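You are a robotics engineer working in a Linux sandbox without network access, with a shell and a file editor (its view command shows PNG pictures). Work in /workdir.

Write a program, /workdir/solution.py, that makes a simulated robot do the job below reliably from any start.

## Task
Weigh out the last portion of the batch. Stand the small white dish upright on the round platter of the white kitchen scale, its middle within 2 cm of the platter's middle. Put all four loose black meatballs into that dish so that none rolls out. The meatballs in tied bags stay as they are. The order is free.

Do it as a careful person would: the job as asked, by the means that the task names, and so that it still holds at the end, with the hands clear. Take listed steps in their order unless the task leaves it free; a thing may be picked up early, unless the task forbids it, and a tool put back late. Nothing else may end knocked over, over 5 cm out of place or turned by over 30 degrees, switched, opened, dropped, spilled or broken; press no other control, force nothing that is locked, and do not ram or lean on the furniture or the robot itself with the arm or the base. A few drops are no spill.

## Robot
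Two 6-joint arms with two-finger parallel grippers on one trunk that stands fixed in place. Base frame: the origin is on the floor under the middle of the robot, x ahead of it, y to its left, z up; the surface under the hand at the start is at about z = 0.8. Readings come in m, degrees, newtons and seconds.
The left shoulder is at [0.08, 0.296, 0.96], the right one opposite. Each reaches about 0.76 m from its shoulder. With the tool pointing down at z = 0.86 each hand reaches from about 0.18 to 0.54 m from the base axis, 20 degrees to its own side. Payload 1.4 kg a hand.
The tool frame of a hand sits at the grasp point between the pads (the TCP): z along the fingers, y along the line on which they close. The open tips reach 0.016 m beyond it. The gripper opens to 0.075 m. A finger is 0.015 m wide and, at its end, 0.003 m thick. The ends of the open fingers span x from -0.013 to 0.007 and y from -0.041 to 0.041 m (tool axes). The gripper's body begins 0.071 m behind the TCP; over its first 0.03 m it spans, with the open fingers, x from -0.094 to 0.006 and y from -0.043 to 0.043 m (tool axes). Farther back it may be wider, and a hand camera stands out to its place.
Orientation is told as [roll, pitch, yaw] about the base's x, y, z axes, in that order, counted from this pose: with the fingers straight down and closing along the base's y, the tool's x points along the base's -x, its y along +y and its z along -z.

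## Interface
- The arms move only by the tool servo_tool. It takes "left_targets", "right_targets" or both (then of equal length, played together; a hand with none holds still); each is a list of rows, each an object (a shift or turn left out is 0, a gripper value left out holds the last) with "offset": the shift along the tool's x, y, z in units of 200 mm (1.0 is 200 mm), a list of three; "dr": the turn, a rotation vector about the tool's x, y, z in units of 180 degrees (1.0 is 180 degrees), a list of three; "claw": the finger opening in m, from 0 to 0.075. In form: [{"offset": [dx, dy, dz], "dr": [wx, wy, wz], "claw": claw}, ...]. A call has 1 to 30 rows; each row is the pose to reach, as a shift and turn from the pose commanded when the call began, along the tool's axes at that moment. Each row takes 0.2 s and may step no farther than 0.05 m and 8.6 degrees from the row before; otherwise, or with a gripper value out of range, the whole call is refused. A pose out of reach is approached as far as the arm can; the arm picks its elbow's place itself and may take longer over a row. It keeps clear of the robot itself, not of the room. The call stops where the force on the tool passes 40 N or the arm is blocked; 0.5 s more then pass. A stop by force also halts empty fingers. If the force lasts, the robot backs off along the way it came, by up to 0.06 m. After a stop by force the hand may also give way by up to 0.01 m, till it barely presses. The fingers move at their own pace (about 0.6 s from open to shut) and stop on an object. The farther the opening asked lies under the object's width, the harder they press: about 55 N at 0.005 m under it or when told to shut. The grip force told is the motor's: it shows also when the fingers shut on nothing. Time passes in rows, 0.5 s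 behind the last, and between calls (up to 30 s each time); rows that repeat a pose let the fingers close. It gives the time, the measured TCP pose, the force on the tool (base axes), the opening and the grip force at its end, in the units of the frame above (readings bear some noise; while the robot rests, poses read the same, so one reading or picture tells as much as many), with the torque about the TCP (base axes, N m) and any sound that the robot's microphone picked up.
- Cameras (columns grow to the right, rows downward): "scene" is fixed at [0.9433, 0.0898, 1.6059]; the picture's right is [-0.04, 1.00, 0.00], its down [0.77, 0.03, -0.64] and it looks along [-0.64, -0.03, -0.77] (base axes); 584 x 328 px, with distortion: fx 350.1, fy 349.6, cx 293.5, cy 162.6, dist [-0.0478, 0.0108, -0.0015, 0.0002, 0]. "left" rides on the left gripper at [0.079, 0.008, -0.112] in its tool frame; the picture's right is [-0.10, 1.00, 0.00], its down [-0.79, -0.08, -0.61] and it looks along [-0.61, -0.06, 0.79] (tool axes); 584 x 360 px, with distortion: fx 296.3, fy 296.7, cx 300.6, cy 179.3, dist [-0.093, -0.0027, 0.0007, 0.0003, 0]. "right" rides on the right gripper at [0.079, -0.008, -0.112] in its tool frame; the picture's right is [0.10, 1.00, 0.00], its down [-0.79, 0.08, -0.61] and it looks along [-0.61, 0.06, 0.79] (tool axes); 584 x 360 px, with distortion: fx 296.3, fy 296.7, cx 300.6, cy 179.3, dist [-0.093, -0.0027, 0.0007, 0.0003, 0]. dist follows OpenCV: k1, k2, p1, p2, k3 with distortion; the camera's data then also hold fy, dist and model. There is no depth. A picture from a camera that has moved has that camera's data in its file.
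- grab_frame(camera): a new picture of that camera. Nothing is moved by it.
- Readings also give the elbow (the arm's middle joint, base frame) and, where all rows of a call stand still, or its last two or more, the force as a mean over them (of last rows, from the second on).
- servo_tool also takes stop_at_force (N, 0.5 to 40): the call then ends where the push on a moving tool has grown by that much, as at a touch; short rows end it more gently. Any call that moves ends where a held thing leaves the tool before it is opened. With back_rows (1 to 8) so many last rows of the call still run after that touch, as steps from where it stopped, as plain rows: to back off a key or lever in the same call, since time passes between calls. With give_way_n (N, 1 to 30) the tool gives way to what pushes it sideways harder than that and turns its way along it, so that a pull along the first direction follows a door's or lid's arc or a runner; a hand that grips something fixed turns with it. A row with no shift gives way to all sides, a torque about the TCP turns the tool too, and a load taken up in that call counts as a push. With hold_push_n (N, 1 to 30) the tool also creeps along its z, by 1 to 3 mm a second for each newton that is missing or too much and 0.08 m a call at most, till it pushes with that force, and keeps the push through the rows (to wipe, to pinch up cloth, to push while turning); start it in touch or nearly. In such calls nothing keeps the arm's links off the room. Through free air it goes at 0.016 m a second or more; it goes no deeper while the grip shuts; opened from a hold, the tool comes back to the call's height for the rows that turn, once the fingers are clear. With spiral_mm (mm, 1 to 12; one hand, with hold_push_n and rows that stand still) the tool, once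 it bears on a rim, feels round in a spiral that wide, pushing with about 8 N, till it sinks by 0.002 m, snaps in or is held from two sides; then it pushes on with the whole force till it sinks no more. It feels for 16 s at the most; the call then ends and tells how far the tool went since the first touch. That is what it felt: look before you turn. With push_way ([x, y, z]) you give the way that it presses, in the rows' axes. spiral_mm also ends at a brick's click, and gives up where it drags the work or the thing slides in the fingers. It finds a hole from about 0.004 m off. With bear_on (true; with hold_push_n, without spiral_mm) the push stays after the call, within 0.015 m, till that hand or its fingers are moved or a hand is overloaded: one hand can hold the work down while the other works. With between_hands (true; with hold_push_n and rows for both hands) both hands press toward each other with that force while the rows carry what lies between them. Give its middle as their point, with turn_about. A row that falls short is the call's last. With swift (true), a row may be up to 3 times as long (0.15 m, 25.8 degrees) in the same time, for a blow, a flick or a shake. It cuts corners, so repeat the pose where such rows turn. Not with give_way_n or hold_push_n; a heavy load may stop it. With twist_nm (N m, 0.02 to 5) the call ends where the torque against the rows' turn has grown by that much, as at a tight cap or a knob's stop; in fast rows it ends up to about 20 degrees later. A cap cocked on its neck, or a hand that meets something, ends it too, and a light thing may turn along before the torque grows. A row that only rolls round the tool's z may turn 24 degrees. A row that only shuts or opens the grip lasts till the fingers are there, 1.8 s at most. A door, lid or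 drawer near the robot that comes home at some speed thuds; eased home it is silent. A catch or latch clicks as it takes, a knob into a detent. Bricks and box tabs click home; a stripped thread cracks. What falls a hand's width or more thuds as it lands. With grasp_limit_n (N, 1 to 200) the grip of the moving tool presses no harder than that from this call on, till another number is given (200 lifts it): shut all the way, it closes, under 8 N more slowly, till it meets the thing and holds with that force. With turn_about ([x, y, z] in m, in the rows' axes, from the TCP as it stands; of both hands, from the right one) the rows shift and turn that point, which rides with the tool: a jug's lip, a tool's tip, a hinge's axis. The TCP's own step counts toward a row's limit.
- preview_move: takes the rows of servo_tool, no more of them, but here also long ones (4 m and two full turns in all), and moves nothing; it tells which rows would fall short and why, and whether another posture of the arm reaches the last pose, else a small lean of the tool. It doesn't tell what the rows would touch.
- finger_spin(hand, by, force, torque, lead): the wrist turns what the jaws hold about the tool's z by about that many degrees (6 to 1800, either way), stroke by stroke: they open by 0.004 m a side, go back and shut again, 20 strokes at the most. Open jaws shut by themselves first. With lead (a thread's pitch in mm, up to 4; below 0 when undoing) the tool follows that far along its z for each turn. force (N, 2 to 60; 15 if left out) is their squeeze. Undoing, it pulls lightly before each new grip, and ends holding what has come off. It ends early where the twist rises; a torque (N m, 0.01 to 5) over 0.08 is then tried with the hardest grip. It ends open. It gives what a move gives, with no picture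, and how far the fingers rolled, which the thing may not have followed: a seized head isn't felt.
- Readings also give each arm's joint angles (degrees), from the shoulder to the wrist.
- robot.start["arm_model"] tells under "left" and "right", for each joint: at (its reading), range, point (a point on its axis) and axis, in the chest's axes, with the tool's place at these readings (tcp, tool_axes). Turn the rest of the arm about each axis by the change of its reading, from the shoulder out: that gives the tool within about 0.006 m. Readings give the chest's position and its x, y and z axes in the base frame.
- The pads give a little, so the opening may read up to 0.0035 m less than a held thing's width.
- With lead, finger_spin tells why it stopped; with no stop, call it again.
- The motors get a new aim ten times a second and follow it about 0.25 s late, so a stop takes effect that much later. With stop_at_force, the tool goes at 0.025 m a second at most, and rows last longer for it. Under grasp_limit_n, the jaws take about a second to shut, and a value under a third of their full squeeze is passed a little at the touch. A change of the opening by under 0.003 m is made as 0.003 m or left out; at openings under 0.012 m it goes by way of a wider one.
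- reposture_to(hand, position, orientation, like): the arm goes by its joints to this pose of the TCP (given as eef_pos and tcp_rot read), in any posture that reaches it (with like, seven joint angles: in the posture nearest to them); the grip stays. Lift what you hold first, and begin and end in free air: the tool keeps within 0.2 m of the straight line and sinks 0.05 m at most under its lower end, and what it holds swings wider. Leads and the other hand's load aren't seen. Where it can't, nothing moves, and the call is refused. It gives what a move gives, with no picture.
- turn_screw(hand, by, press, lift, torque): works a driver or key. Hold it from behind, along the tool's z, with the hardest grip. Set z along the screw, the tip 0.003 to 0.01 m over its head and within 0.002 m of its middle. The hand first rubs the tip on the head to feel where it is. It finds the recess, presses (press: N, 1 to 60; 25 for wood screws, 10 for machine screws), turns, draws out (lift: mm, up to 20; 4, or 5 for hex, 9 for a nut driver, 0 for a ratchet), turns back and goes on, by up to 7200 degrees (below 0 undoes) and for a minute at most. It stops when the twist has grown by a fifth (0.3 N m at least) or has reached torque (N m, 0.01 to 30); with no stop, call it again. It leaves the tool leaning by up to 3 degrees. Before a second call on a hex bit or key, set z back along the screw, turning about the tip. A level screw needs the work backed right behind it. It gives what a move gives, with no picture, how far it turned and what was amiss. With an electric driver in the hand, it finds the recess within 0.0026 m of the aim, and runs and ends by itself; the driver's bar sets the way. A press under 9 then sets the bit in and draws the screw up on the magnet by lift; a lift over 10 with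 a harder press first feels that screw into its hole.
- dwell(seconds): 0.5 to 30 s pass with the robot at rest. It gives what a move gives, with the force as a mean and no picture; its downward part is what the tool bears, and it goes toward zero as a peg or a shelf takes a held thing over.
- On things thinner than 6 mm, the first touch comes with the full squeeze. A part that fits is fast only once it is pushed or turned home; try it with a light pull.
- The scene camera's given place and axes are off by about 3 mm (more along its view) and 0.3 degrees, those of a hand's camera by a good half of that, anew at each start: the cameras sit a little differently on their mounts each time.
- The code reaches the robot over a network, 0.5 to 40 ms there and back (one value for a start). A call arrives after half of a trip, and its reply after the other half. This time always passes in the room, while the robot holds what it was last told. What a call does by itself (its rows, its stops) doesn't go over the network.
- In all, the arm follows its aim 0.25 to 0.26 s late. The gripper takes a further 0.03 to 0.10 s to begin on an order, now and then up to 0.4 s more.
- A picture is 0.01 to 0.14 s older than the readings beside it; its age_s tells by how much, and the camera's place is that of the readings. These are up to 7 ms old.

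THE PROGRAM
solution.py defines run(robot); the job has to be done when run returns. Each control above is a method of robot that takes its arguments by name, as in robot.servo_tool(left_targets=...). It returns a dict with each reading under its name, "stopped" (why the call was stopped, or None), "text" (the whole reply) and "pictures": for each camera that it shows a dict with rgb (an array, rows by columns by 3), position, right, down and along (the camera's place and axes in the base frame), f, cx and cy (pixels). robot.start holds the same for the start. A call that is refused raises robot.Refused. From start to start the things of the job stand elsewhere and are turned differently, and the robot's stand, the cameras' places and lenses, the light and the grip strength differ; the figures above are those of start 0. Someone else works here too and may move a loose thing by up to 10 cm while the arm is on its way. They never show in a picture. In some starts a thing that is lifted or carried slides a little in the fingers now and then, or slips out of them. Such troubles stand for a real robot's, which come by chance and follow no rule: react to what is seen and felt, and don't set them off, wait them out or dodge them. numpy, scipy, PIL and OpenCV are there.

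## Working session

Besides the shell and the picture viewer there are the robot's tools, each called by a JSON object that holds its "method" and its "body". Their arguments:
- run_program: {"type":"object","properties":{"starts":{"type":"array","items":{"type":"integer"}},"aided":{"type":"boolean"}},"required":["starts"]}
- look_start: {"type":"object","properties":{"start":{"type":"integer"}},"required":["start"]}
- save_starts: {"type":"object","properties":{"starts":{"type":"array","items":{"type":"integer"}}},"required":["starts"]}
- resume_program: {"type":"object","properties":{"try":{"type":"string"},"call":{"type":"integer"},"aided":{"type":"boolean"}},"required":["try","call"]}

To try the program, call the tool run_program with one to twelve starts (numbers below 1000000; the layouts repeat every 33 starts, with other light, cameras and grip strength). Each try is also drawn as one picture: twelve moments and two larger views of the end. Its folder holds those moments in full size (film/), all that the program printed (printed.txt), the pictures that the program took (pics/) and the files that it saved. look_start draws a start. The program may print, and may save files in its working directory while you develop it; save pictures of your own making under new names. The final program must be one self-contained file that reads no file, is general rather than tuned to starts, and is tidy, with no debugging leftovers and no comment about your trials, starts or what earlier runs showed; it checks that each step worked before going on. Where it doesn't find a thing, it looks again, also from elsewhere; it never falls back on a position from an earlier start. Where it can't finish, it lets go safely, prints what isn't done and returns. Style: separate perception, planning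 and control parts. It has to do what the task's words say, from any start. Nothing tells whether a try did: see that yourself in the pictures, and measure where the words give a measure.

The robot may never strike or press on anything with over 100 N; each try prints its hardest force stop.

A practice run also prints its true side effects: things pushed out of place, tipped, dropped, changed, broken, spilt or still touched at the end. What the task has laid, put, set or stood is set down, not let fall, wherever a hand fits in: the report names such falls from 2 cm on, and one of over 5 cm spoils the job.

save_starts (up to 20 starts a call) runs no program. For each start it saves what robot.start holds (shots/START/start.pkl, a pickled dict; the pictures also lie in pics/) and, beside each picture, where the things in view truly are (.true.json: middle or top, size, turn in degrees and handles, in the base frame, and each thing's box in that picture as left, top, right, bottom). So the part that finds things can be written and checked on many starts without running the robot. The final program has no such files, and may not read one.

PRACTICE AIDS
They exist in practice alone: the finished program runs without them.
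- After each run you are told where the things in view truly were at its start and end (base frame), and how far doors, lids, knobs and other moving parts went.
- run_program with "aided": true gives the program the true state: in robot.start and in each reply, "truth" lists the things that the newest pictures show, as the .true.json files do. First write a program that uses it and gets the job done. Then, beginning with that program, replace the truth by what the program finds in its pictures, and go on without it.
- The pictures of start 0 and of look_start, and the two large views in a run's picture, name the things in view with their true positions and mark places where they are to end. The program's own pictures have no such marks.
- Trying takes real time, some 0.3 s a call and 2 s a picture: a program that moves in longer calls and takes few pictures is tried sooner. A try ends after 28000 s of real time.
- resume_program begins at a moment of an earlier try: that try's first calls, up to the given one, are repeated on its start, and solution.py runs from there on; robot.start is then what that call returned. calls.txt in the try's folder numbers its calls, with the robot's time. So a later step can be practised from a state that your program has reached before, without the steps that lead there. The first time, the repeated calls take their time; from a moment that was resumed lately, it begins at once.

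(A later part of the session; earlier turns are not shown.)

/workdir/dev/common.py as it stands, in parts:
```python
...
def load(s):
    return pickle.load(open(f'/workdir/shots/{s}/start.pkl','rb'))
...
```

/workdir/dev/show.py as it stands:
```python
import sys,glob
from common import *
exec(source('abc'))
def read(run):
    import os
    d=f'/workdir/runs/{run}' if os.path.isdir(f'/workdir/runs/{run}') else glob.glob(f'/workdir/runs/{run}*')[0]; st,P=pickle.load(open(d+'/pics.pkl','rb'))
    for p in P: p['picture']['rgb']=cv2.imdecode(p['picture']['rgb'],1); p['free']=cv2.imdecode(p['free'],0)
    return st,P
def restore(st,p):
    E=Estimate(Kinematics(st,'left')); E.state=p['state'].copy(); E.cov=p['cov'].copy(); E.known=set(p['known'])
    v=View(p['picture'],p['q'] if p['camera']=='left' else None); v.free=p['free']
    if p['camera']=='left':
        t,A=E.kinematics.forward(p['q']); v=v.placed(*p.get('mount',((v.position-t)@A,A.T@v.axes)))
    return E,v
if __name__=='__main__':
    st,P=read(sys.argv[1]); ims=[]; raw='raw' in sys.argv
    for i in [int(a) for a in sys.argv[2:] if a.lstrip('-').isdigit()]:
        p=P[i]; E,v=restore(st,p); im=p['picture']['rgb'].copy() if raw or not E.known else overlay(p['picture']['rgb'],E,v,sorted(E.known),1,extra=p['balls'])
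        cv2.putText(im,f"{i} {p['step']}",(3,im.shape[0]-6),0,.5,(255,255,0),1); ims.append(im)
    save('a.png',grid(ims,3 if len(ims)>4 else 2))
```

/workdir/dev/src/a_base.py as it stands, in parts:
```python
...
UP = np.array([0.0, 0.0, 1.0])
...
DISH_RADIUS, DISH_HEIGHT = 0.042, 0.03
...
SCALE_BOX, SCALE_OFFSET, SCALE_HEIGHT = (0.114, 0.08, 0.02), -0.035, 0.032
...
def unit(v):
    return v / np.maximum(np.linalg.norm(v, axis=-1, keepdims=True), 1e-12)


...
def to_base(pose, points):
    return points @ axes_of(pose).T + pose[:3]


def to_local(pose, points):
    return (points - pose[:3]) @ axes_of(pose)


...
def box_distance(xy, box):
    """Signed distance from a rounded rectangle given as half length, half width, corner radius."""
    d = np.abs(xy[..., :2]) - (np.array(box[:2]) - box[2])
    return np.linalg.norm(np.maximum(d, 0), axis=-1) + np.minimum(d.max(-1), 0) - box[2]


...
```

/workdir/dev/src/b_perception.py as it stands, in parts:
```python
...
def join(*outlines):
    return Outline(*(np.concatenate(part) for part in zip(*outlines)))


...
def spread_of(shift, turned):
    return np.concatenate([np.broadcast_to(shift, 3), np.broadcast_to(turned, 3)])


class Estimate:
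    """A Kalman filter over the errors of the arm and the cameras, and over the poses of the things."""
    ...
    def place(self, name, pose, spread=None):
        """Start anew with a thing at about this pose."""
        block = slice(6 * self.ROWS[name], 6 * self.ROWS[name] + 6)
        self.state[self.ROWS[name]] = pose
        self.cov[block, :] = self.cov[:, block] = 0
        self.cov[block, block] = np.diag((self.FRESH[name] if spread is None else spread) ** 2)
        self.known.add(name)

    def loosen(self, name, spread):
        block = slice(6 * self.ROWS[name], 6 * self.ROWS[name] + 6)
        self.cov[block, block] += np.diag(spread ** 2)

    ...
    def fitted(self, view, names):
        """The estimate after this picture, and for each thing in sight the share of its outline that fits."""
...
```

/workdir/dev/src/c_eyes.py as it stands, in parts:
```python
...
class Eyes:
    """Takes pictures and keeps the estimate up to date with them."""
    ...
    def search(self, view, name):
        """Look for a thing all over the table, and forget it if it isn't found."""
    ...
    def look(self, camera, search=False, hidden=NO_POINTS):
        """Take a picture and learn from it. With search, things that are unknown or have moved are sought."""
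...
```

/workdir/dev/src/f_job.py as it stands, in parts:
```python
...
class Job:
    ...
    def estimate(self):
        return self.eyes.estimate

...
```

```bash
cd /workdir/dev; sed -n '28,100p' ../runs/103_start4/dbg.txt | grep -v "balls\|settled\|claw" | cut -c1-175; python3 show.py 103_start4 5 6 7 8 9 10 >/dev/null
```

```text
  24.8   move left [416.4  22.4 899.3] miss [-2.4  1.3 -3.7] F [-4.5, 4.2, -1.8] open 0.0036 sq 27.7 sag [-0.  -0.5  0.  -0.5  0.1 -0.2]
  25.8 SETBACK hook < move_dish stand_dish hover _travel2
  25.8 == recover call 18
  27.7   move left [415.1  23.6 905.4] miss [-1.4  1.3 -3.9] F [-2.8, 3.1, -1.4] open 0.0196 sq 0.1 sag [ 0.  -0.2 -0.6  0.2  0.  -0.1]
  27.7 == survey call 20
  30.2   move left [ 346.6  179.9 1019.7] miss [ 0.2 -0.2  2. ] F [2.9, -1.3, 2.5] open 0.0196 sq 0.2 sag [-0.1  0.3  0.1  0.  -0.1  0.1]
  31.4 LOOK #5 scene arm [-0.1 -0.1  0. ] 0.0deg  d0.01 s0.79 t0.79 / s0.79 t0.79 / s0.79 t0.79 
  31.4 LOOK #6 left arm [-1.3 -0.7  1.1] 0.3deg d[83.8, -133.4, -20.6] f0.55 / s0.74 t0.80 / d0.60 s0.74 t0.79 / d0.61 s0.75 t0.78 
  31.4   in dish []
  31.4 == take_dish call 24
  31.4   plan take_dish at [447.   37.5 800. ] off [ 1.7 41.8 35.9] tilt 10 lean -10 open 28 room 12.1 q [23. 56. 56. 69. 80. 18.]
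  36.8   move left [450.2  99.3 893.2] miss [-3.5  2.3 -1.2] F [-6.1, 2.2, -0.8] open 0.0279 sq 0.1 sag [ 0.1  0.1 -0.6 -0.5 -0.   0.2]
  36.8 LOOK #7 left arm [-0.5  2.  -2. ] 0.4deg d[1.1, -3.7, -0.3] d0.50 s0.83 t0.97 / d0.57 s0.82 t0.97 
  36.8   plan take_dish at [448.   33.8 799.7] off [-1.9 41.8 35.9] tilt 10 lean -10 open 28 room 15.6 q [23. 55. 58. 67. 80. 24.]
  38.6   move left [453.7  89.6 894. ] miss [ 2.9 -1.9 -1.8] F [4.8, -1.1, -0.5] open 0.0279 sq 0.0 sag [-0.  -0.3 -0.   0.3  0.  -0. ]
  40.4   move left [452.1  84.9 865.3] miss [ 1.5 -0.9  4. ] F [4.2, -1.1, 0.4] open 0.0279 sq 0.2 sag [-0.   0.3 -0.   0.2  0.1  0.1]
  40.4 LOOK #8 left arm [1.8 1.8 0.2] 0.3deg d[-0.6, -2.1, -0.1] d0.49 s0.78 / d0.49 s0.78 
  42.1   move left [449.3  79.7 847.1] miss [1.3 0.4 2.3] F [2.2, -0.4, 1.2] open 0.0279 sq 0.0 sag [ 0.1  0.7 -0.6  0.7  0.1  0.3]
  43.6   move left [448.2  77.  837.6] miss [ 0.3 -0.9  1.9] F [6.5, -1.2, 1.4] open 0.0279 sq 0.0 sag [-0.   0.6 -0.1  0.3 -0.1 -0.1]
  43.6   LANDED [ 0.3 -1.   2. ] ang 2.1 F [6.5, -1.2, 1.4]
  48.1   move left [445.   77.9 856.4] miss [-3.1  0.8 -5.4] F [-0.4, 0.3, -2.0] open 0.0000 sq 0.0 sag [-0.1 -0.2 -0.2 -0.1 -0.1  0.1]
  48.1 LOOK #9 left arm [-1.1  0.7 -0.4] 0.2deg d[3.4, -0.6, 2.5] d0.83 s0.86 
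  48.1   in hand [ -5.2 -35.1  41.6] up [  7.    7.3 -99.5] tilt [-14.4  -4.5] foot [446.9  32.3 820.8]
  48.1 == stand_dish call 36
  48.1   plan set_dish at [461.3 -81.2 838.5] off [-35.1  15.1  43.6] tilt 8 lean -4 open 20 room 26.2 q [ 37.  58.  42.  78.  84. 103.]
  51.8   move left [421.  -50.6 901.9] miss [-1.8  0.3 -2.5] F [-6.7, 5.0, -0.9] open 0.0000 sq 0.0 sag [-0.1 -0.4  0.2 -0.5 -0.1 -0.2]
  51.8 LOOK #10 left arm [ 0.1  0.8 -1.2] 0.3deg  d0.44 s0.76 / d0.46 s0.74 / s0.76 MISSED {'dish'}
  51.8 SETBACK the dish is not seen in the fingers < move_dish stand_dish measure_dish_in_hand
  51.8 == recover call 38
  53.2   move left [419.7 -49.2 907.9] miss [-1.3  1.4 -3.9] F [-10.2, 7.1, -2.8] open 0.0000 sq 0.0 sag [-0.  -0.6  0.3 -0.6 -0.1 -0.1]
  53.2 == put_back call 39
  53.2 == stand_dish call 39
  53.2   plan set_dish at [447.4  31.7 799.6] off [-30.9  12.5  49.2] tilt 6 lean 5 open 20 room 32.2 q [28. 50. 65. 75. 86. 94.]
  55.8   move left [410.3  54.3 873.9] miss [ 0.1 -0.3 -1.8] F [4.2, -2.5, 0.0] open 0.0000 sq 0.1 sag [-0.  -0.1 -0.2  0.3  0.  -0.1]
  55.8 LOOK #11 left arm [-0.2 -2.  -0.2] 0.8deg d[5.1, -6.6, 1.9] d0.68 t0.61 
  55.8   in hand [ -3.  -41.3  39.2] up [  6.9   6.4 -99.6] tilt [1.2 0.5] foot [441.5  33.9 829.2]
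  55.8   plan set_dish at [447.4  31.7 799.6] off [-35.5  15.5  41.9] tilt 5 lean 4 open 20 room 26.4 q [27. 47. 70. 70. 85. 93.]
  57.0   move left [407.   58.9 869. ] miss [ 1.4 -0.6  0.6] F [4.9, -2.7, 0.1] open 0.0000 sq 0.0 sag [ 0.  -0.4  0.6 -0.2  0.1 -0.1]
  58.5   move left [410.6  55.4 853. ] miss [-1.  -0.1 -0.5] F [-4.4, 2.4, 0.0] open 0.0000 sq 0.0 sag [-0.1 -0.1 -0.2  0.3  0.  -0.1]
  59.5   move left [411.5  55.8 850.7] miss [-0.9  0.7 -0.9] F [-3.8, 1.7, 0.6] open 0.0000 sq 0.0 sag [-0.  -0.1 -0.3  0.2  0.1 -0.1]
  60.6   move left [413.6  53.1 842.9] miss [-2.1  0.1 -0.7] F [-5.7, 2.3, -0.1] open 0.0000 sq 0.0 sag [-0.1 -0.1 -0.5  0.2  0.  -0.1]
  60.6   LANDED [-2.1  0.1 -0.8] ang 0.4 F [-5.7, 2.3, -0.1]
  63.5   move left [417.4  55.8 887.5] miss [-0.6  1.  -0.6] F [-0.5, -0.6, -2.0] open 0.0201 sq 0.1 sag [ 0.1 -0.4  0.1 -0.5  0.1 -0.1]
  64.5   move left [416.1  56.7 898.1] miss [-1.5  0.9 -4.2] F [1.7, -0.8, -2.1] open 0.0201 sq 0.2 sag [ 0.1 -0.2 -0.7  0.3  0.2 -0.1]
  64.5 == survey call 48
  67.8   move left [ 336.   152.6 1020.1] miss [ 0.9 -1.2  1.4] F [3.0, -1.2, 1.3] open 0.0201 sq 0.0 sag [ 0.1  0.1  0.2  0.1  0.3 -0.1]
  69.0 LOOK #12 scene arm [ 0.   0.  -0.1] 0.0deg  d0.36 s0.78 t0.82 / s0.78 t0.82 / s0.78 t0.82 
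  69.0 LOOK #13 left arm [-2.  -0.1  2.5] 0.7deg d[10.9, 1.5, 0.6] f0.31 / s0.90 t0.80 / d0.46 s0.90 t0.80 / d0.50 s0.90 t0.80 
  69.0   in dish []
  69.0 == take_dish call 52
  69.0   plan take_dish at [455.9  33.3 800.2] off [-5.6 41.5 35.8] tilt 10 lean -10 open 28 room 12.7 q [23. 55. 57. 67. 80. 28.]
  74.0   move left [453.9  90.7 894.8] miss [-1.6  1.4 -0.7] F [-1.9, 0.2, 1.0] open 0.0277 sq 0.1 sag [-0.  -0.6  0.8 -1.1 -0.3  0. ]
  74.0 LOOK #14 left arm [-0.5 -0.2 -0.3] 0.3deg d[2.6, -0.6, -0.1] d0.64 s0.76 t0.99 
  74.0   plan take_dish at [458.4  32.7 800. ] off [-5.6 41.6 35.7] tilt 10 lean -10 open 28 room 10.7 q [23. 56. 56. 67. 80. 28.]
  75.4   move left [460.   88.  893.9] miss [ 1.5 -1.1 -1.5] F [-4.3, 1.1, -0.3] open 0.0277 sq 0.1 sag [-0.  -0.3  0.1  0.1 -0.1 -0. ]
  77.1   move left [460.1  83.2 862.3] miss [ 1.3 -0.   1.3] F [-2.5, 1.6, 0.2] open 0.0277 sq 0.2 sag [ 0.1  0.2 -0.3  0.5 -0.1 -0.1]
  77.1 LOOK #15 left arm [ 0.9  1.3 -0. ] 0.1deg d[0.7, 0.2, -0.1] d0.57 / d0.55 
  78.9   move left [459.1  79.2 846. ] miss [ 0.4 -0.2  1.1] F [-0.8, 0.4, 1.6] open 0.0277 sq 0.1 sag [ 0.  -0.3  0.8 -0.5 -0.   0.2]
  80.0   move left [459.6  78.1 836.4] miss [0.7 0.2 0.3] F [-0.4, -0.1, 1.5] open 0.0277 sq 0.0 sag [ 0.1 -0.4  0.8 -0.5 -0.   0.2]
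  80.0   LANDED [0.7 0.2 0.3] ang 0.9 F [-0.4, -0.1, 1.5]
```

View /workdir/view/a.png

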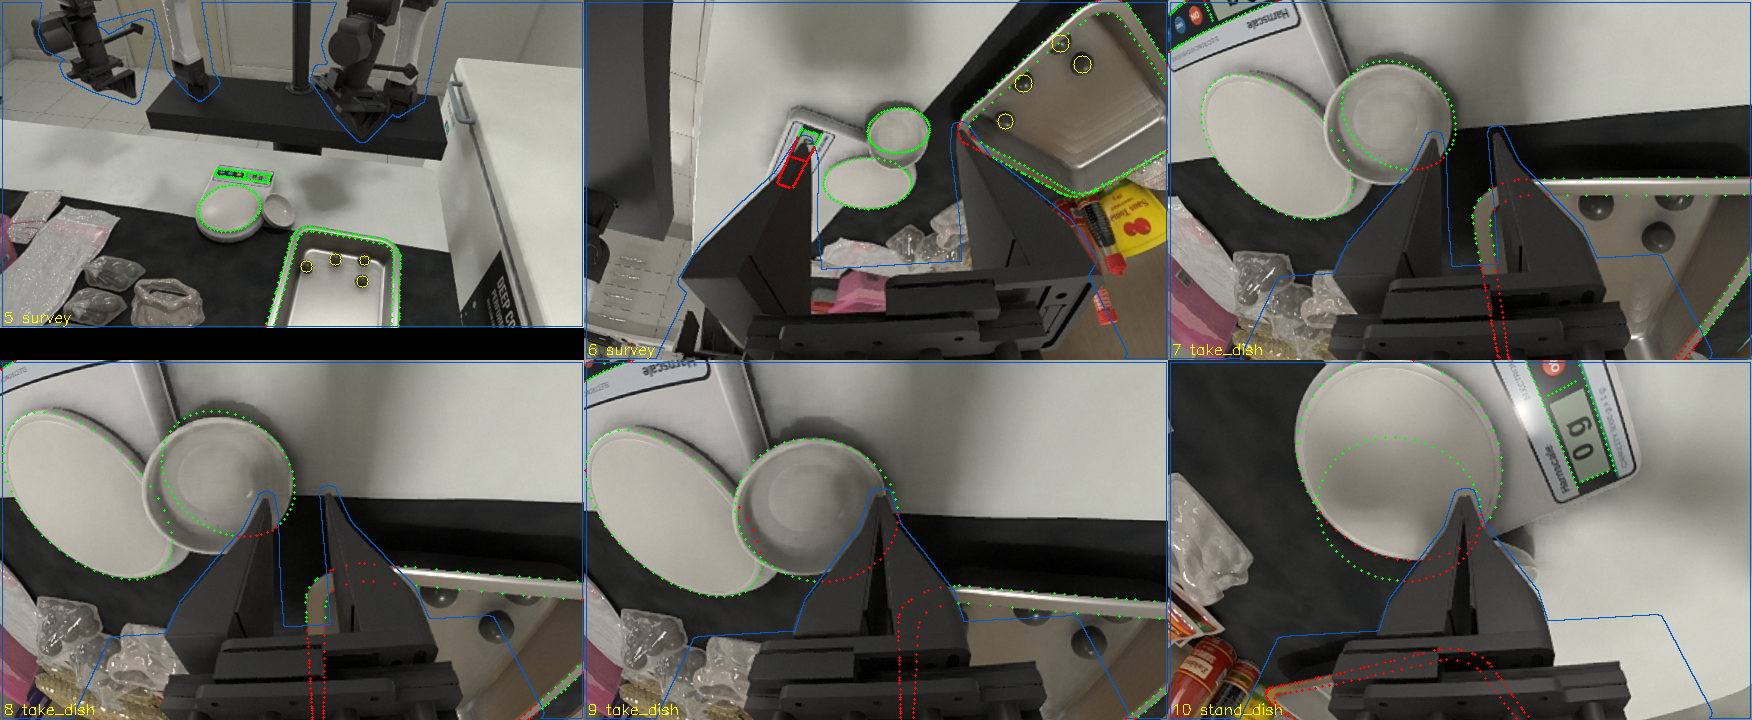

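```bash
cd /workdir/dev; python3 - <<'P'
import pickle,glob,re,numpy as np
for d in sorted(glob.glob('../runs/103_*')):
    st,P=pickle.load(open(d+'/pics.pkl','rb'))
    k=[i for i,p in enumerate(P) if p['step']=='survey' and p['camera']=='scene'][1]
    print(d[-8:],k,P[k]['truth'].get('dip dish'), np.round(P[k+1]['state'][6]*[1e3,1e3,1e3,1,1,1],1))
O=[]
for f in glob.glob('../runs/0[5-9]*/dbg.txt')+glob.glob('../runs/1*/dbg.txt'):
    L=open(f).read().split('\n')
    for i,l in enumerate(L):
        if 'claw 0.000' in l and i+1<len(L):
            m=re.search(r'settled ([\d.]+) grip ([\d.]+)',L[i+1])
            if m: O.append((float(m[1])*1e3,float(m[2])))
O=np.array(O); print(len(O),np.sort(O[:,0])[:8],np.sort(O[:,0])[-8:],np.sort(O[:,1])[:5])
P
cat show.py; sed -n '100,125p' ../runs/103_start4/dbg.txt | grep -v "balls" | cut -c1-175
```

```text
3_start1 5 [{'name': 'dip dish', 'centre': [0.423, 0.049, 0.815], 'size': [0.085, 0.083, 0.03], 'yaw': 178.0, 'tilt': 0, 'foot_top_z': [0.8, 0.83]}] [4.195e+02 4.680e+01 8.002e+02 1.000e-01 0.000e+00 0.000e+00]
_start12 5 [{'name': 'dip dish', 'centre': [0.518, 0.035, 0.82], 'size': [0.085, 0.083, 0.03], 'yaw': -92.0, 'tilt': 14, 'foot_top_z': [0.794, 0.846]}] [ 5.18e+02  3.10e+01  8.00e+02 -1.00e-01  2.00e-01  0.00e+00]
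_start20 5 [{'name': 'dip dish', 'centre': [0.498, 0.028, 0.823], 'size': [0.085, 0.083, 0.03], 'yaw': 55.0, 'tilt': 23, 'foot_top_z': [0.787, 0.859]}] [ 4.914e+02  3.040e+01  7.999e+02 -1.000e-01  0.000e+00  0.000e+00]
_start25 5 [{'name': 'dip dish', 'centre': [0.541, 0.084, 0.815], 'size': [0.085, 0.083, 0.03], 'yaw': -143.0, 'tilt': 0, 'foot_top_z': [0.8, 0.83]}] [ 5.398e+02  8.500e+01  8.000e+02  1.000e-01 -1.000e-01  0.000e+00]
3_start4 5 [{'name': 'dip dish', 'centre': [0.453, 0.025, 0.825], 'size': [0.085, 0.083, 0.03], 'yaw': -73.0, 'tilt': 33, 'foot_top_z': [0.784, 0.866]}] [447.   37.5 800.    0.    0.    0. ]
3_start9 2 [{'name': 'dip dish', 'centre': [0.307, 0.186, 0.815], 'size': [0.085, 0.083, 0.03], 'yaw': 84.0, 'tilt': 0, 'foot_top_z': [0.8, 0.83]}] [0. 0. 0. 0. 0. 0.]
101 [0.  2.7 2.8 3.  3.1 3.1 3.1 3.2] [20.4 20.5 21.1 21.2 21.6 23.3 24.4 24.8] [0.1 3.6 3.6 4.4 4.4]
import sys,glob
from common import *
exec(source('abc'))
def read(run):
    import os
    d=f'/workdir/runs/{run}' if os.path.isdir(f'/workdir/runs/{run}') else glob.glob(f'/workdir/runs/{run}*')[0]; st,P=pickle.load(open(d+'/pics.pkl','rb'))
    for p in P: p['picture']['rgb']=cv2.imdecode(p['picture']['rgb'],1); p['free']=cv2.imdecode(p['free'],0)
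    return st,P
def restore(st,p):
    E=Estimate(Kinematics(st,'left')); E.state=p['state'].copy(); E.cov=p['cov'].copy(); E.known=set(p['known'])
    v=View(p['picture'],p['q'] if p['camera']=='left' else None); v.free=p['free']
    if p['camera']=='left':
        t,A=E.kinematics.forward(p['q']); v=v.placed(*p.get('mount',((v.position-t)@A,A.T@v.axes)))
    return E,v
if __name__=='__main__':
    st,P=read(sys.argv[1]); ims=[]; raw='raw' in sys.argv
    for i in [int(a) for a in sys.argv[2:] if a.lstrip('-').isdigit()]:
        p=P[i]; E,v=restore(st,p); im=p['picture']['rgb'].copy() if raw or not E.known else overlay(p['picture']['rgb'],E,v,sorted(E.known),1,extra=p['balls'])
        cv2.putText(im,f"{i} {p['step']}",(3,im.shape[0]-6),0,.5,(255,255,0),1); ims.append(im)
    save('a.png',grid(ims,3 if len(ims)>4 else 2))
  80.0   LANDED [0.7 0.2 0.3] ang 0.9 F [-0.4, -0.1, 1.5]
  81.5   claw 0.000 -> 0.0026 grip 56.7
  82.8   settled 0.0027 grip 29.7
  84.8   move left [455.   77.4 861.4] miss [-2.9  1.   1.3] F [2.0, -1.2, -0.9] open 0.0020 sq 28.1 sag [-0.1  0.2 -0.2 -0.5  0.  -0.1]
  84.8 LOOK #16 left arm [ 0.3  0.2 -0.4] 0.1deg d[-3.5, 3.0, -4.2] d0.92 
  84.8   in hand [  0.4 -29.4  45.1] up [  5.6 -19.4 -97.9] tilt [ 0.7 -3. ] foot [452.5  37.  821.7]
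  84.8 == stand_dish call 64
  84.8   plan set_dish at [459.6 -80.4 838.5] off [-22.8  30.1  38.4] tilt 12 lean -11 open 20 room 20.1 q [35. 58. 44. 72. 84. 77.]
  87.5 TEXT stopped in row 7 (left hand): the held thing left the tool; the commanded pose is now the measured one ['stopped in row 7 (left hand): the held thing left the tool
  89.3   move left [432.6 -35.8 899.5] miss [-2.   0.1 -0.1] F [-5.2, 3.8, -0.4] open 0.0000 sq 44.2 sag [-0.1  0.2 -0.3 -0.2  0.  -0.2]
  89.3   move left [432.6 -35.8 899.5] miss [-2.   0.1 -0.1] F [-5.2, 3.8, -0.4] open 0.0000 sq 44.2 sag [-0.1  0.2 -0.3 -0.2  0.  -0.2]
  89.3 LOOK #17 left arm [-0.7  5.   0.7] 0.6deg d[-6.1, -4.3, -3.2] d0.49 / d0.50 s0.87 
  89.3   in hand [ 10.7 -32.1  49.9] up [-14.  -30.8 -94.1] tilt [-1.9 13.4] foot [442.5 -76.4 860. ]
  89.3   plan set_dish at [460.4 -80.1 838.5] off [-26.8  37.8  38.6] tilt 20 lean -18 open 20 room 18.7 q [38. 44. 69. 51. 94. 77.]
  91.3   move left [432.3 -33.3 896.6] miss [ 0.5 -1.9  1.1] F [9.2, -6.8, 0.3] open 0.0000 sq 43.8 sag [-0.  -0.   0.2  0.1  0.3 -0.1]
  92.8   move left [436.3 -35.7 879.5] miss [-0.7  0.5 -1. ] F [-3.2, 1.9, -0.3] open 0.0000 sq 44.3 sag [-0.  -0.  -0.   0.1  0.2 -0.1]
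  93.8   move left [436.7 -36.  875.6] miss [-1.   0.8 -3. ] F [-5.5, 2.2, -0.9] open 0.0000 sq 43.8 sag [-0.  -0.3 -0.  -0.   0.2 -0.1]
  94.7   move left [439.4 -39.3 870.6] miss [-1.2  0.2 -0.1] F [-3.9, 3.5, -0.6] open 0.0000 sq 44.0 sag [-0.1 -0.1 -0.3  0.   0.2 -0. ]
  94.7   LANDED [-1.2  0.2 -0.1] ang 0.6 F [-3.9, 3.5, -0.6]
  95.7   claw 0.020 -> 0.0201 grip 0.0
  97.6   move left [426.  -32.9 912.5] miss [ 0.8  0.7 -0.3] F [0.5, 0.1, -1.5] open 0.0201 sq 0.1 sag [-0.1 -0.2 -0.  -0.1 -0.  -0.1]
  97.6 == survey call 73
 100.2   move left [ 350.6  149.2 1020.2] miss [-1.5  0.7  1.3] F [-0.4, 0.6, -1.1] open 0.0201 sq 0.1 sag [ 0.1  0.4 -0.2 -0.2  0.3  0.1]
 101.3   claw 0.075 -> 0.0750 grip 0.0
 101.3 LOOK #18 scene arm [ 0.1  0.2 -0. ] 0.0deg d[-13.6, 111.8, -38.5] d0.17 s0.71 t0.84 / s0.70 t0.84 / d0.60 s0.68 t0.85 
 101.3 LOOK #19 left arm [-1.1 -9.5 -1.9] 0.6deg d[3.0, 3.8, 0.5] f0.28 / d0.18 s0.56 t0.85 / d0.61 s0.64 t0.83 
```

```bash
cd /workdir/dev; cat common.py | head -40; grep -n "LOOK\|==\|SETB" ../runs/103_start12/dbg.txt | sed -n 8,24p | cut -c1-170;  grep -n "LOOK\|==\|SETB" ../runs/103_start20/dbg.txt | sed -n 8,22p | cut -c1-170
```

```text
import pickle, json, numpy as np, cv2
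def load(s):
    return pickle.load(open(f'/workdir/shots/{s}/start.pkl','rb'))
def truth(s):
    out={}
    for c in ('scene','left','right'):
        for t in json.load(open(f'/workdir/shots/{s}/pics/000_{c}.true.json'))['things']:
            out[(t['name'],tuple(t['centre']))]=t
    return list(out.values())
def save(name,rgb): cv2.imwrite('/workdir/view/'+name,np.ascontiguousarray(rgb[...,::-1]))
def grid(ims,nc):
    h=max(i.shape[0] for i in ims); w=max(i.shape[1] for i in ims)
    nr=(len(ims)+nc-1)//nc
    G=np.zeros((nr*h,nc*w,3),np.uint8)
    for k,i in enumerate(ims):
        G[k//nc*h:k//nc*h+i.shape[0],k%nc*w:k%nc*w+i.shape[1]]=i
    return G
def zoom(im,box,k,gain=1.0):
    c=im[box[1]:box[3],box[0]:box[2]].astype(np.float32)
    return np.clip(cv2.resize(c,None,fx=k,fy=k,interpolation=cv2.INTER_CUBIC)*gain,0,255).astype(np.uint8)
def things(s):
    T=truth(s); g=lambda n:[np.array(t['centre']) for t in T if t['name']==n]
    pl=g('scale platter')[0]
    return dict(dish=g('dip dish')[0]+[0,0,.015],platter=pl+[0,0,.004],balls=np.array(g('black meatball')),tray=pl+[.194,.26,.015])
def ticks(im,box,k,step=20):
    for x in range(-(-box[0]//step)*step,box[2],step):
        X=int((x-box[0]+.5)*k); cv2.line(im,(X,0),(X,im.shape[0]),(0,160,255),1); cv2.putText(im,str(x),(X+2,12),0,.4,(255,255,0),1)
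    for y in range(-(-box[1]//step)*step,box[3],step):
        Y=int((y-box[1]+.5)*k); cv2.line(im,(0,Y),(im.shape[1],Y),(0,160,255),1); cv2.putText(im,str(y),(2,Y-2),0,.4,(255,255,0),1)
    return im
def source(parts='ab'):
    import glob
    return '\n'.join(open(f).read() for f in sorted(glob.glob('/workdir/dev/src/*.py')) if f.split('/')[-1][0] in parts)
def overlay(rgb,E,view,names,k=2,box=None,gain=1.0,extra=()):
    cam,P,_=E.edges(view,names); uv=cam.project(P); vis=E.in_sight(cam,P)
    box=box or (0,0,rgb.shape[1],rgb.shape[0]); box=[int(max(0,b)) for b in box]
    rgb=rgb.copy(); edge=cv2.morphologyEx(view.free,cv2.MORPH_GRADIENT,np.ones((2,2)))>0; rgb[edge]=(0,90,200)
    im=zoom(rgb,box,k,gain)
    for p,v in zip((uv-box[:2]+.5)*k-.5,vis):
        if abs(p).max()<5000: cv2.circle(im,tuple(np.round(p).astype(int)),1,(0,255,0) if v else (255,0,0),-1)
26:  24.0 == stand_dish call 16
30:  28.9 SETBACK hook < move_dish stand_dish hover _travel2
31:  28.9 == recover call 18
34:  30.8 == survey call 20
37:  34.4 LOOK #5 scene arm [-0.4  0.2  0. ] 0.0deg d[40.3, -157.7, -20.2] d0.01 s0.81 t0.65 / s0.81 t0.65 / d0.55 s0.81 t0.65 
38:  34.4 LOOK #6 left arm [ 0.1 -0.2  0.4] 0.2deg  f0.83 / d0.39 s0.83 t0.78 / d0.33 s0.83 t0.84 / s0.84 t0.82 MISSED {'dish'}
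42:  34.4 == take_dish call 24
46:  39.6 LOOK #7 left arm [ 1.5  3.6 -1.8] 0.3deg d[0.0, 3.2, -0.0] d0.61 s0.71 
50:  42.8 LOOK #8 left arm [-0.6 -1.7  0.6] 0.3deg d[-0.3, 0.9, -0.0] d0.66 
61:  54.3 LOOK #9 left arm [ 0.2  2.3 -1.3] 0.4deg d[-1.3, -6.6, 4.9] d1.00 s0.72 
63:  54.3 == stand_dish call 40
66:  57.7 LOOK #10 left arm [-0.1  1.9 -0.5] 1.1deg d[-2.3, 1.6, -1.8] d0.73 s0.78 
77:  65.9 == survey call 49
80:  71.0 LOOK #11 scene arm [-0.   0.2 -0. ] 0.0deg d[0.2, -2.0, 0.0] d0.89 s0.78 t0.64 
81:  71.0 LOOK #12 left arm [ 1.6 -3.3  2.9] 0.9deg d[-0.5, -0.6, 0.0] d0.78 s0.82 t0.86 
85:  71.0 == take_ball call 53
89:  77.9 LOOK #13 left arm [-2.  -0.4  1.1] 0.8deg b[2.5, 3.6, -0.1] b0.84 s0.87 t0.40 / b0.84 s0.88 t0.50 
26:  21.1 == stand_dish call 16
30:  26.9 SETBACK hook < move_dish stand_dish hover _travel2
31:  26.9 == recover call 18
34:  29.0 == survey call 20
37:  33.1 LOOK #5 scene arm [-0.8  0.4  0.1] 0.1deg d[65.3, -115.3, -21.5] d0.11 s0.83 t0.73 / s0.83 t0.73 / d0.56 s0.83 t0.73 
38:  33.1 LOOK #6 left arm [ 1.2 -0.9  0.8] 0.5deg  f0.63 / d0.42 s0.84 t0.81 / d0.39 s0.81 t0.80 / s0.81 t0.82 MISSED {'dish'}
42:  33.1 == take_dish call 24
46:  38.3 LOOK #7 left arm [ 1.3 -0.3 -1.9] 0.2deg d[0.4, 4.0, -0.1] d0.68 
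50:  41.6 LOOK #8 left arm [-0.8 -1.7  0.5] 0.2deg d[-0.2, 0.4, 0.0] d0.67 
57:  49.0 LOOK #9 left arm [ 0.7  2.3 -0.4] 0.1deg d[-0.6, -4.7, 3.5] d0.97 
59:  49.0 == stand_dish call 36
62:  52.4 LOOK #10 left arm [-0.2  0.2  0.3] 0.6deg d[-3.3, -0.9, -0.6] d0.76 s0.75 
73:  62.0 == survey call 45
76:  67.3 LOOK #11 scene arm [-0.1  0.2  0. ] 0.0deg d[0.4, -2.6, -0.0] d0.92 s0.80 t0.72 
77:  67.3 LOOK #12 left arm [-0.3 -0.3  1.4] 0.6deg d[-0.5, -0.7, 0.1] d0.81 s0.80 t0.80 
```

```bash
cd /workdir/dev; cat > t_lean.py <<'P'
import sys,show,numpy as np,copy
from show import *
np.set_printoptions(precision=1,suppress=True)
def replay(run,first,last,mode):
    st,P=read(run); ey=Eyes.__new__(Eyes); ey.estimate,_=restore(st,P[first-1])
    ey.estimate.place('dish',ey.estimate['dish']*[1,1,1,0,0,0])
    T=P[first]['truth']['dip dish'][0]; out=[]
    if mode:
        s0=Eyes.search
        def search(view,name):
            s0(ey,view,name); E=ey.estimate
            if name=='dish' and 'dish' in E.known:
                f=lambda p: box_distance(to_local(E['scale'],p)-[SCALE_OFFSET,0,0],SCALE_BOX)
                pose=E['dish']
                if f(pose[:3])<DISH_RADIUS+.003:
                    away=unit(f(pose[:3]+1e-3*np.eye(3))-f(pose[:3]))
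                    th,sp,sz=mode
                    pose[3:]=th*np.cross(UP,away); pose[:3]+=np.radians(th)*(-DISH_HEIGHT*away+.02*UP)
                    E.place('dish',pose,spread_of((.008,.008,sz),(sp,sp,0)))
        ey.search=search
    for i in range(first,last+1):
        p=P[i]; _,v=restore(st,p)
        def take(camera,hidden,v=v):
            ey.estimate.loosen(*(('scene',Estimate.DRIFT['scene']) if camera=='scene' else ('arm',Estimate.DRIFT['arm']))); return v
        ey.take=take
        s=ey.look(p['camera'],search=p['step']=='survey'); E=ey.estimate
        f=E.fitted(v,sorted(E.known))[1].get('dish',0)
        out.append('%s %s t%s f%.2f'%('S' if 'dish' in s.seen else '-',(to_base(E['dish'],.015*UP)-T['centre'])*1e3,E['dish'][3:5],f))
    print(run,T['tilt'],' | '.join(out))
if __name__=='__main__':
  for mode in (None,(0,20,.005),(18,10,.004),(18,13,.004)):
    print(mode)
    for run,a,b in (('103_start4',5,8),('103_start4',12,15),('103_start12',5,8),('103_start20',5,8)): replay(run,a,b,mode)
P
python3 t_lean.py
```

```text
None
103_start4 33 - [-89.8 146.   10.6] t[0. 0.] f0.00 | S [ -6.   12.5 -10. ] t[0. 0.] f0.64 | S [ -5.    8.8 -10.3] t[0.  0.1] f0.54 | S [ -5.6   6.7 -10.4] t[-0.1  0.1] f0.50
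103_start4 28 - [-24.5   6.9  20.2] t[0. 0.] f0.00 | S [-10.1   6.4  -8.8] t[-0.1  0. ] f0.50 | S [-7.6  5.8 -9. ] t[-0.2 -0. ] f0.61 | S [-6.9  6.  -9. ] t[-0.4 -0. ] f0.57
103_start12 14 S [-0.  -3.8 -5. ] t[-0.1  0.2] f0.57 | - [ 0.1 -3.9 -5. ] t[-0.1  0.2] f0.33 | S [ 0.1 -0.8 -5.1] t[-0.1  0.1] f0.61 | S [-0.2  0.1 -5.1] t[-0.   0.1] f0.66
103_start20 23 S [-6.7  2.5 -8.1] t[-0.1  0. ] f0.48 | - [-6.6  2.5 -8.1] t[-0.1  0. ] f0.40 | S [-6.2  6.5 -8.2] t[-0.1  0. ] f0.68 | S [-6.3  6.9 -8.2] t[-0.1  0. ] f0.67
(0, 20, 0.005)
103_start4 33 - [-89.8 146.   10.6] t[0. 0.] f0.00 | S [-3.2  7.2 -6.3] t[-10.6  -4.5] f0.81 | S [-2.3  3.6 -9.6] t[-10.6  -4.1] f0.78 | S [ -1.8   2.6 -10.9] t[-10.9  -4. ] f0.84
103_start4 28 - [-24.5   6.9  20.2] t[0. 0.] f0.00 | S [-8.3  4.8 -7.4] t[-8.   0.4] f0.70 | S [ -5.7   4.1 -10.2] t[-7.4  0.8] f0.76 | S [ -5.5   3.9 -11. ] t[-7.7  1.4] f0.81
103_start12 14 S [-1.8 -4.  -5.9] t[-9.   9.4] f0.93 | S [-4.5 -3.6 -9.9] t[-10.4   9.3] f0.63 | S [ -3.5  -4.9 -10.2] t[-9.7 10.2] f0.57 | S [ -3.2  -5.  -10.1] t[-9.1 10.6] f0.53
103_start20 23 S [-7.2  1.4 -9.3] t[-8.2  9.8] f0.69 | S [ -8.3   2.3 -12.7] t[-10.8   8.5] f0.75 | S [ -8.6   2.9 -12.8] t[-9.8  9. ] f0.65 | S [ -8.3   2.8 -12.8] t[-9.2  9.1] f0.68
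(18, 10, 0.004)
103_start4 33 - [-89.8 146.   10.6] t[0. 0.] f0.00 | S [-2.7  2.3 -0.4] t[-25.9  -5.8] f0.93 | S [-2.4  1.1 -0.2] t[-26.7  -6. ] f0.92 | S [-2.5  0.8  0.1] t[-27.7  -5.8] f0.98
103_start4 28 - [-24.5   6.9  20.2] t[0. 0.] f0.00 | S [-5.   1.  -0.5] t[-21.4  -9.8] f0.84 | S [-3.4  0.9 -0.7] t[-22.1  -9.7] f0.96 | S [-3.6  1.1  0.1] t[-22.7  -9.2] f0.98
103_start12 14 S [ 2.4 -5.7  0.1] t[-12.7   7.2] f0.95 | S [-2.2 -6.1 -5.2] t[-15.1   5.6] f0.85 | S [ 0.4 -5.9 -3.8] t[-14.5   2.9] f0.98 | S [ 1.5 -4.8 -2.8] t[-13.7   1.3] f0.98
103_start20 23 S [-4.7  0.3 -3.1] t[-16.9   6.7] f0.72 | S [-6.3  0.4 -5.3] t[-19.    3.5] f0.80 | S [-5.3  0.9 -4.6] t[-18.8   2. ] f0.67 | S [-4.2  1.2 -3.8] t[-18.7   0.1] f0.79
(18, 13, 0.004)
103_start4 33 - [-89.8 146.   10.6] t[0. 0.] f0.00 | S [-2.5  1.9 -0.7] t[-26.9  -6.3] f0.93 | S [-2.2  0.8 -0.4] t[-27.7  -6.5] f0.94 | S [-2.3  0.6  0. ] t[-28.5  -6.1] f0.98
103_start4 28 - [-24.5   6.9  20.2] t[0. 0.] f0.00 | S [-4.8  1.1 -0.9] t[-20.9 -10. ] f0.84 | S [-3.2  0.8 -1. ] t[-21.7 -10. ] f0.96 | S [-3.4  1.  -0.1] t[-22.3  -9.5] f0.98
103_start12 14 S [ 2.2 -5.5  0.2] t[-11.5   7.7] f0.93 | S [-2.1 -6.1 -5.1] t[-15.1   5.5] f0.87 | S [ 1.2 -5.3 -3.6] t[-13.4   2.1] f0.98 | S [ 1.5 -4.8 -2.8] t[-13.    1.1] f0.98
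103_start20 23 S [-4.8  0.2 -3.1] t[-17.1   7.3] f0.73 | S [-6.4  0.4 -5.4] t[-19.2   3.9] f0.78 | S [-5.5  0.8 -4.7] t[-19.1   2.4] f0.70 | S [-4.3  1.  -3.9] t[-19.1   0.5] f0.73
```

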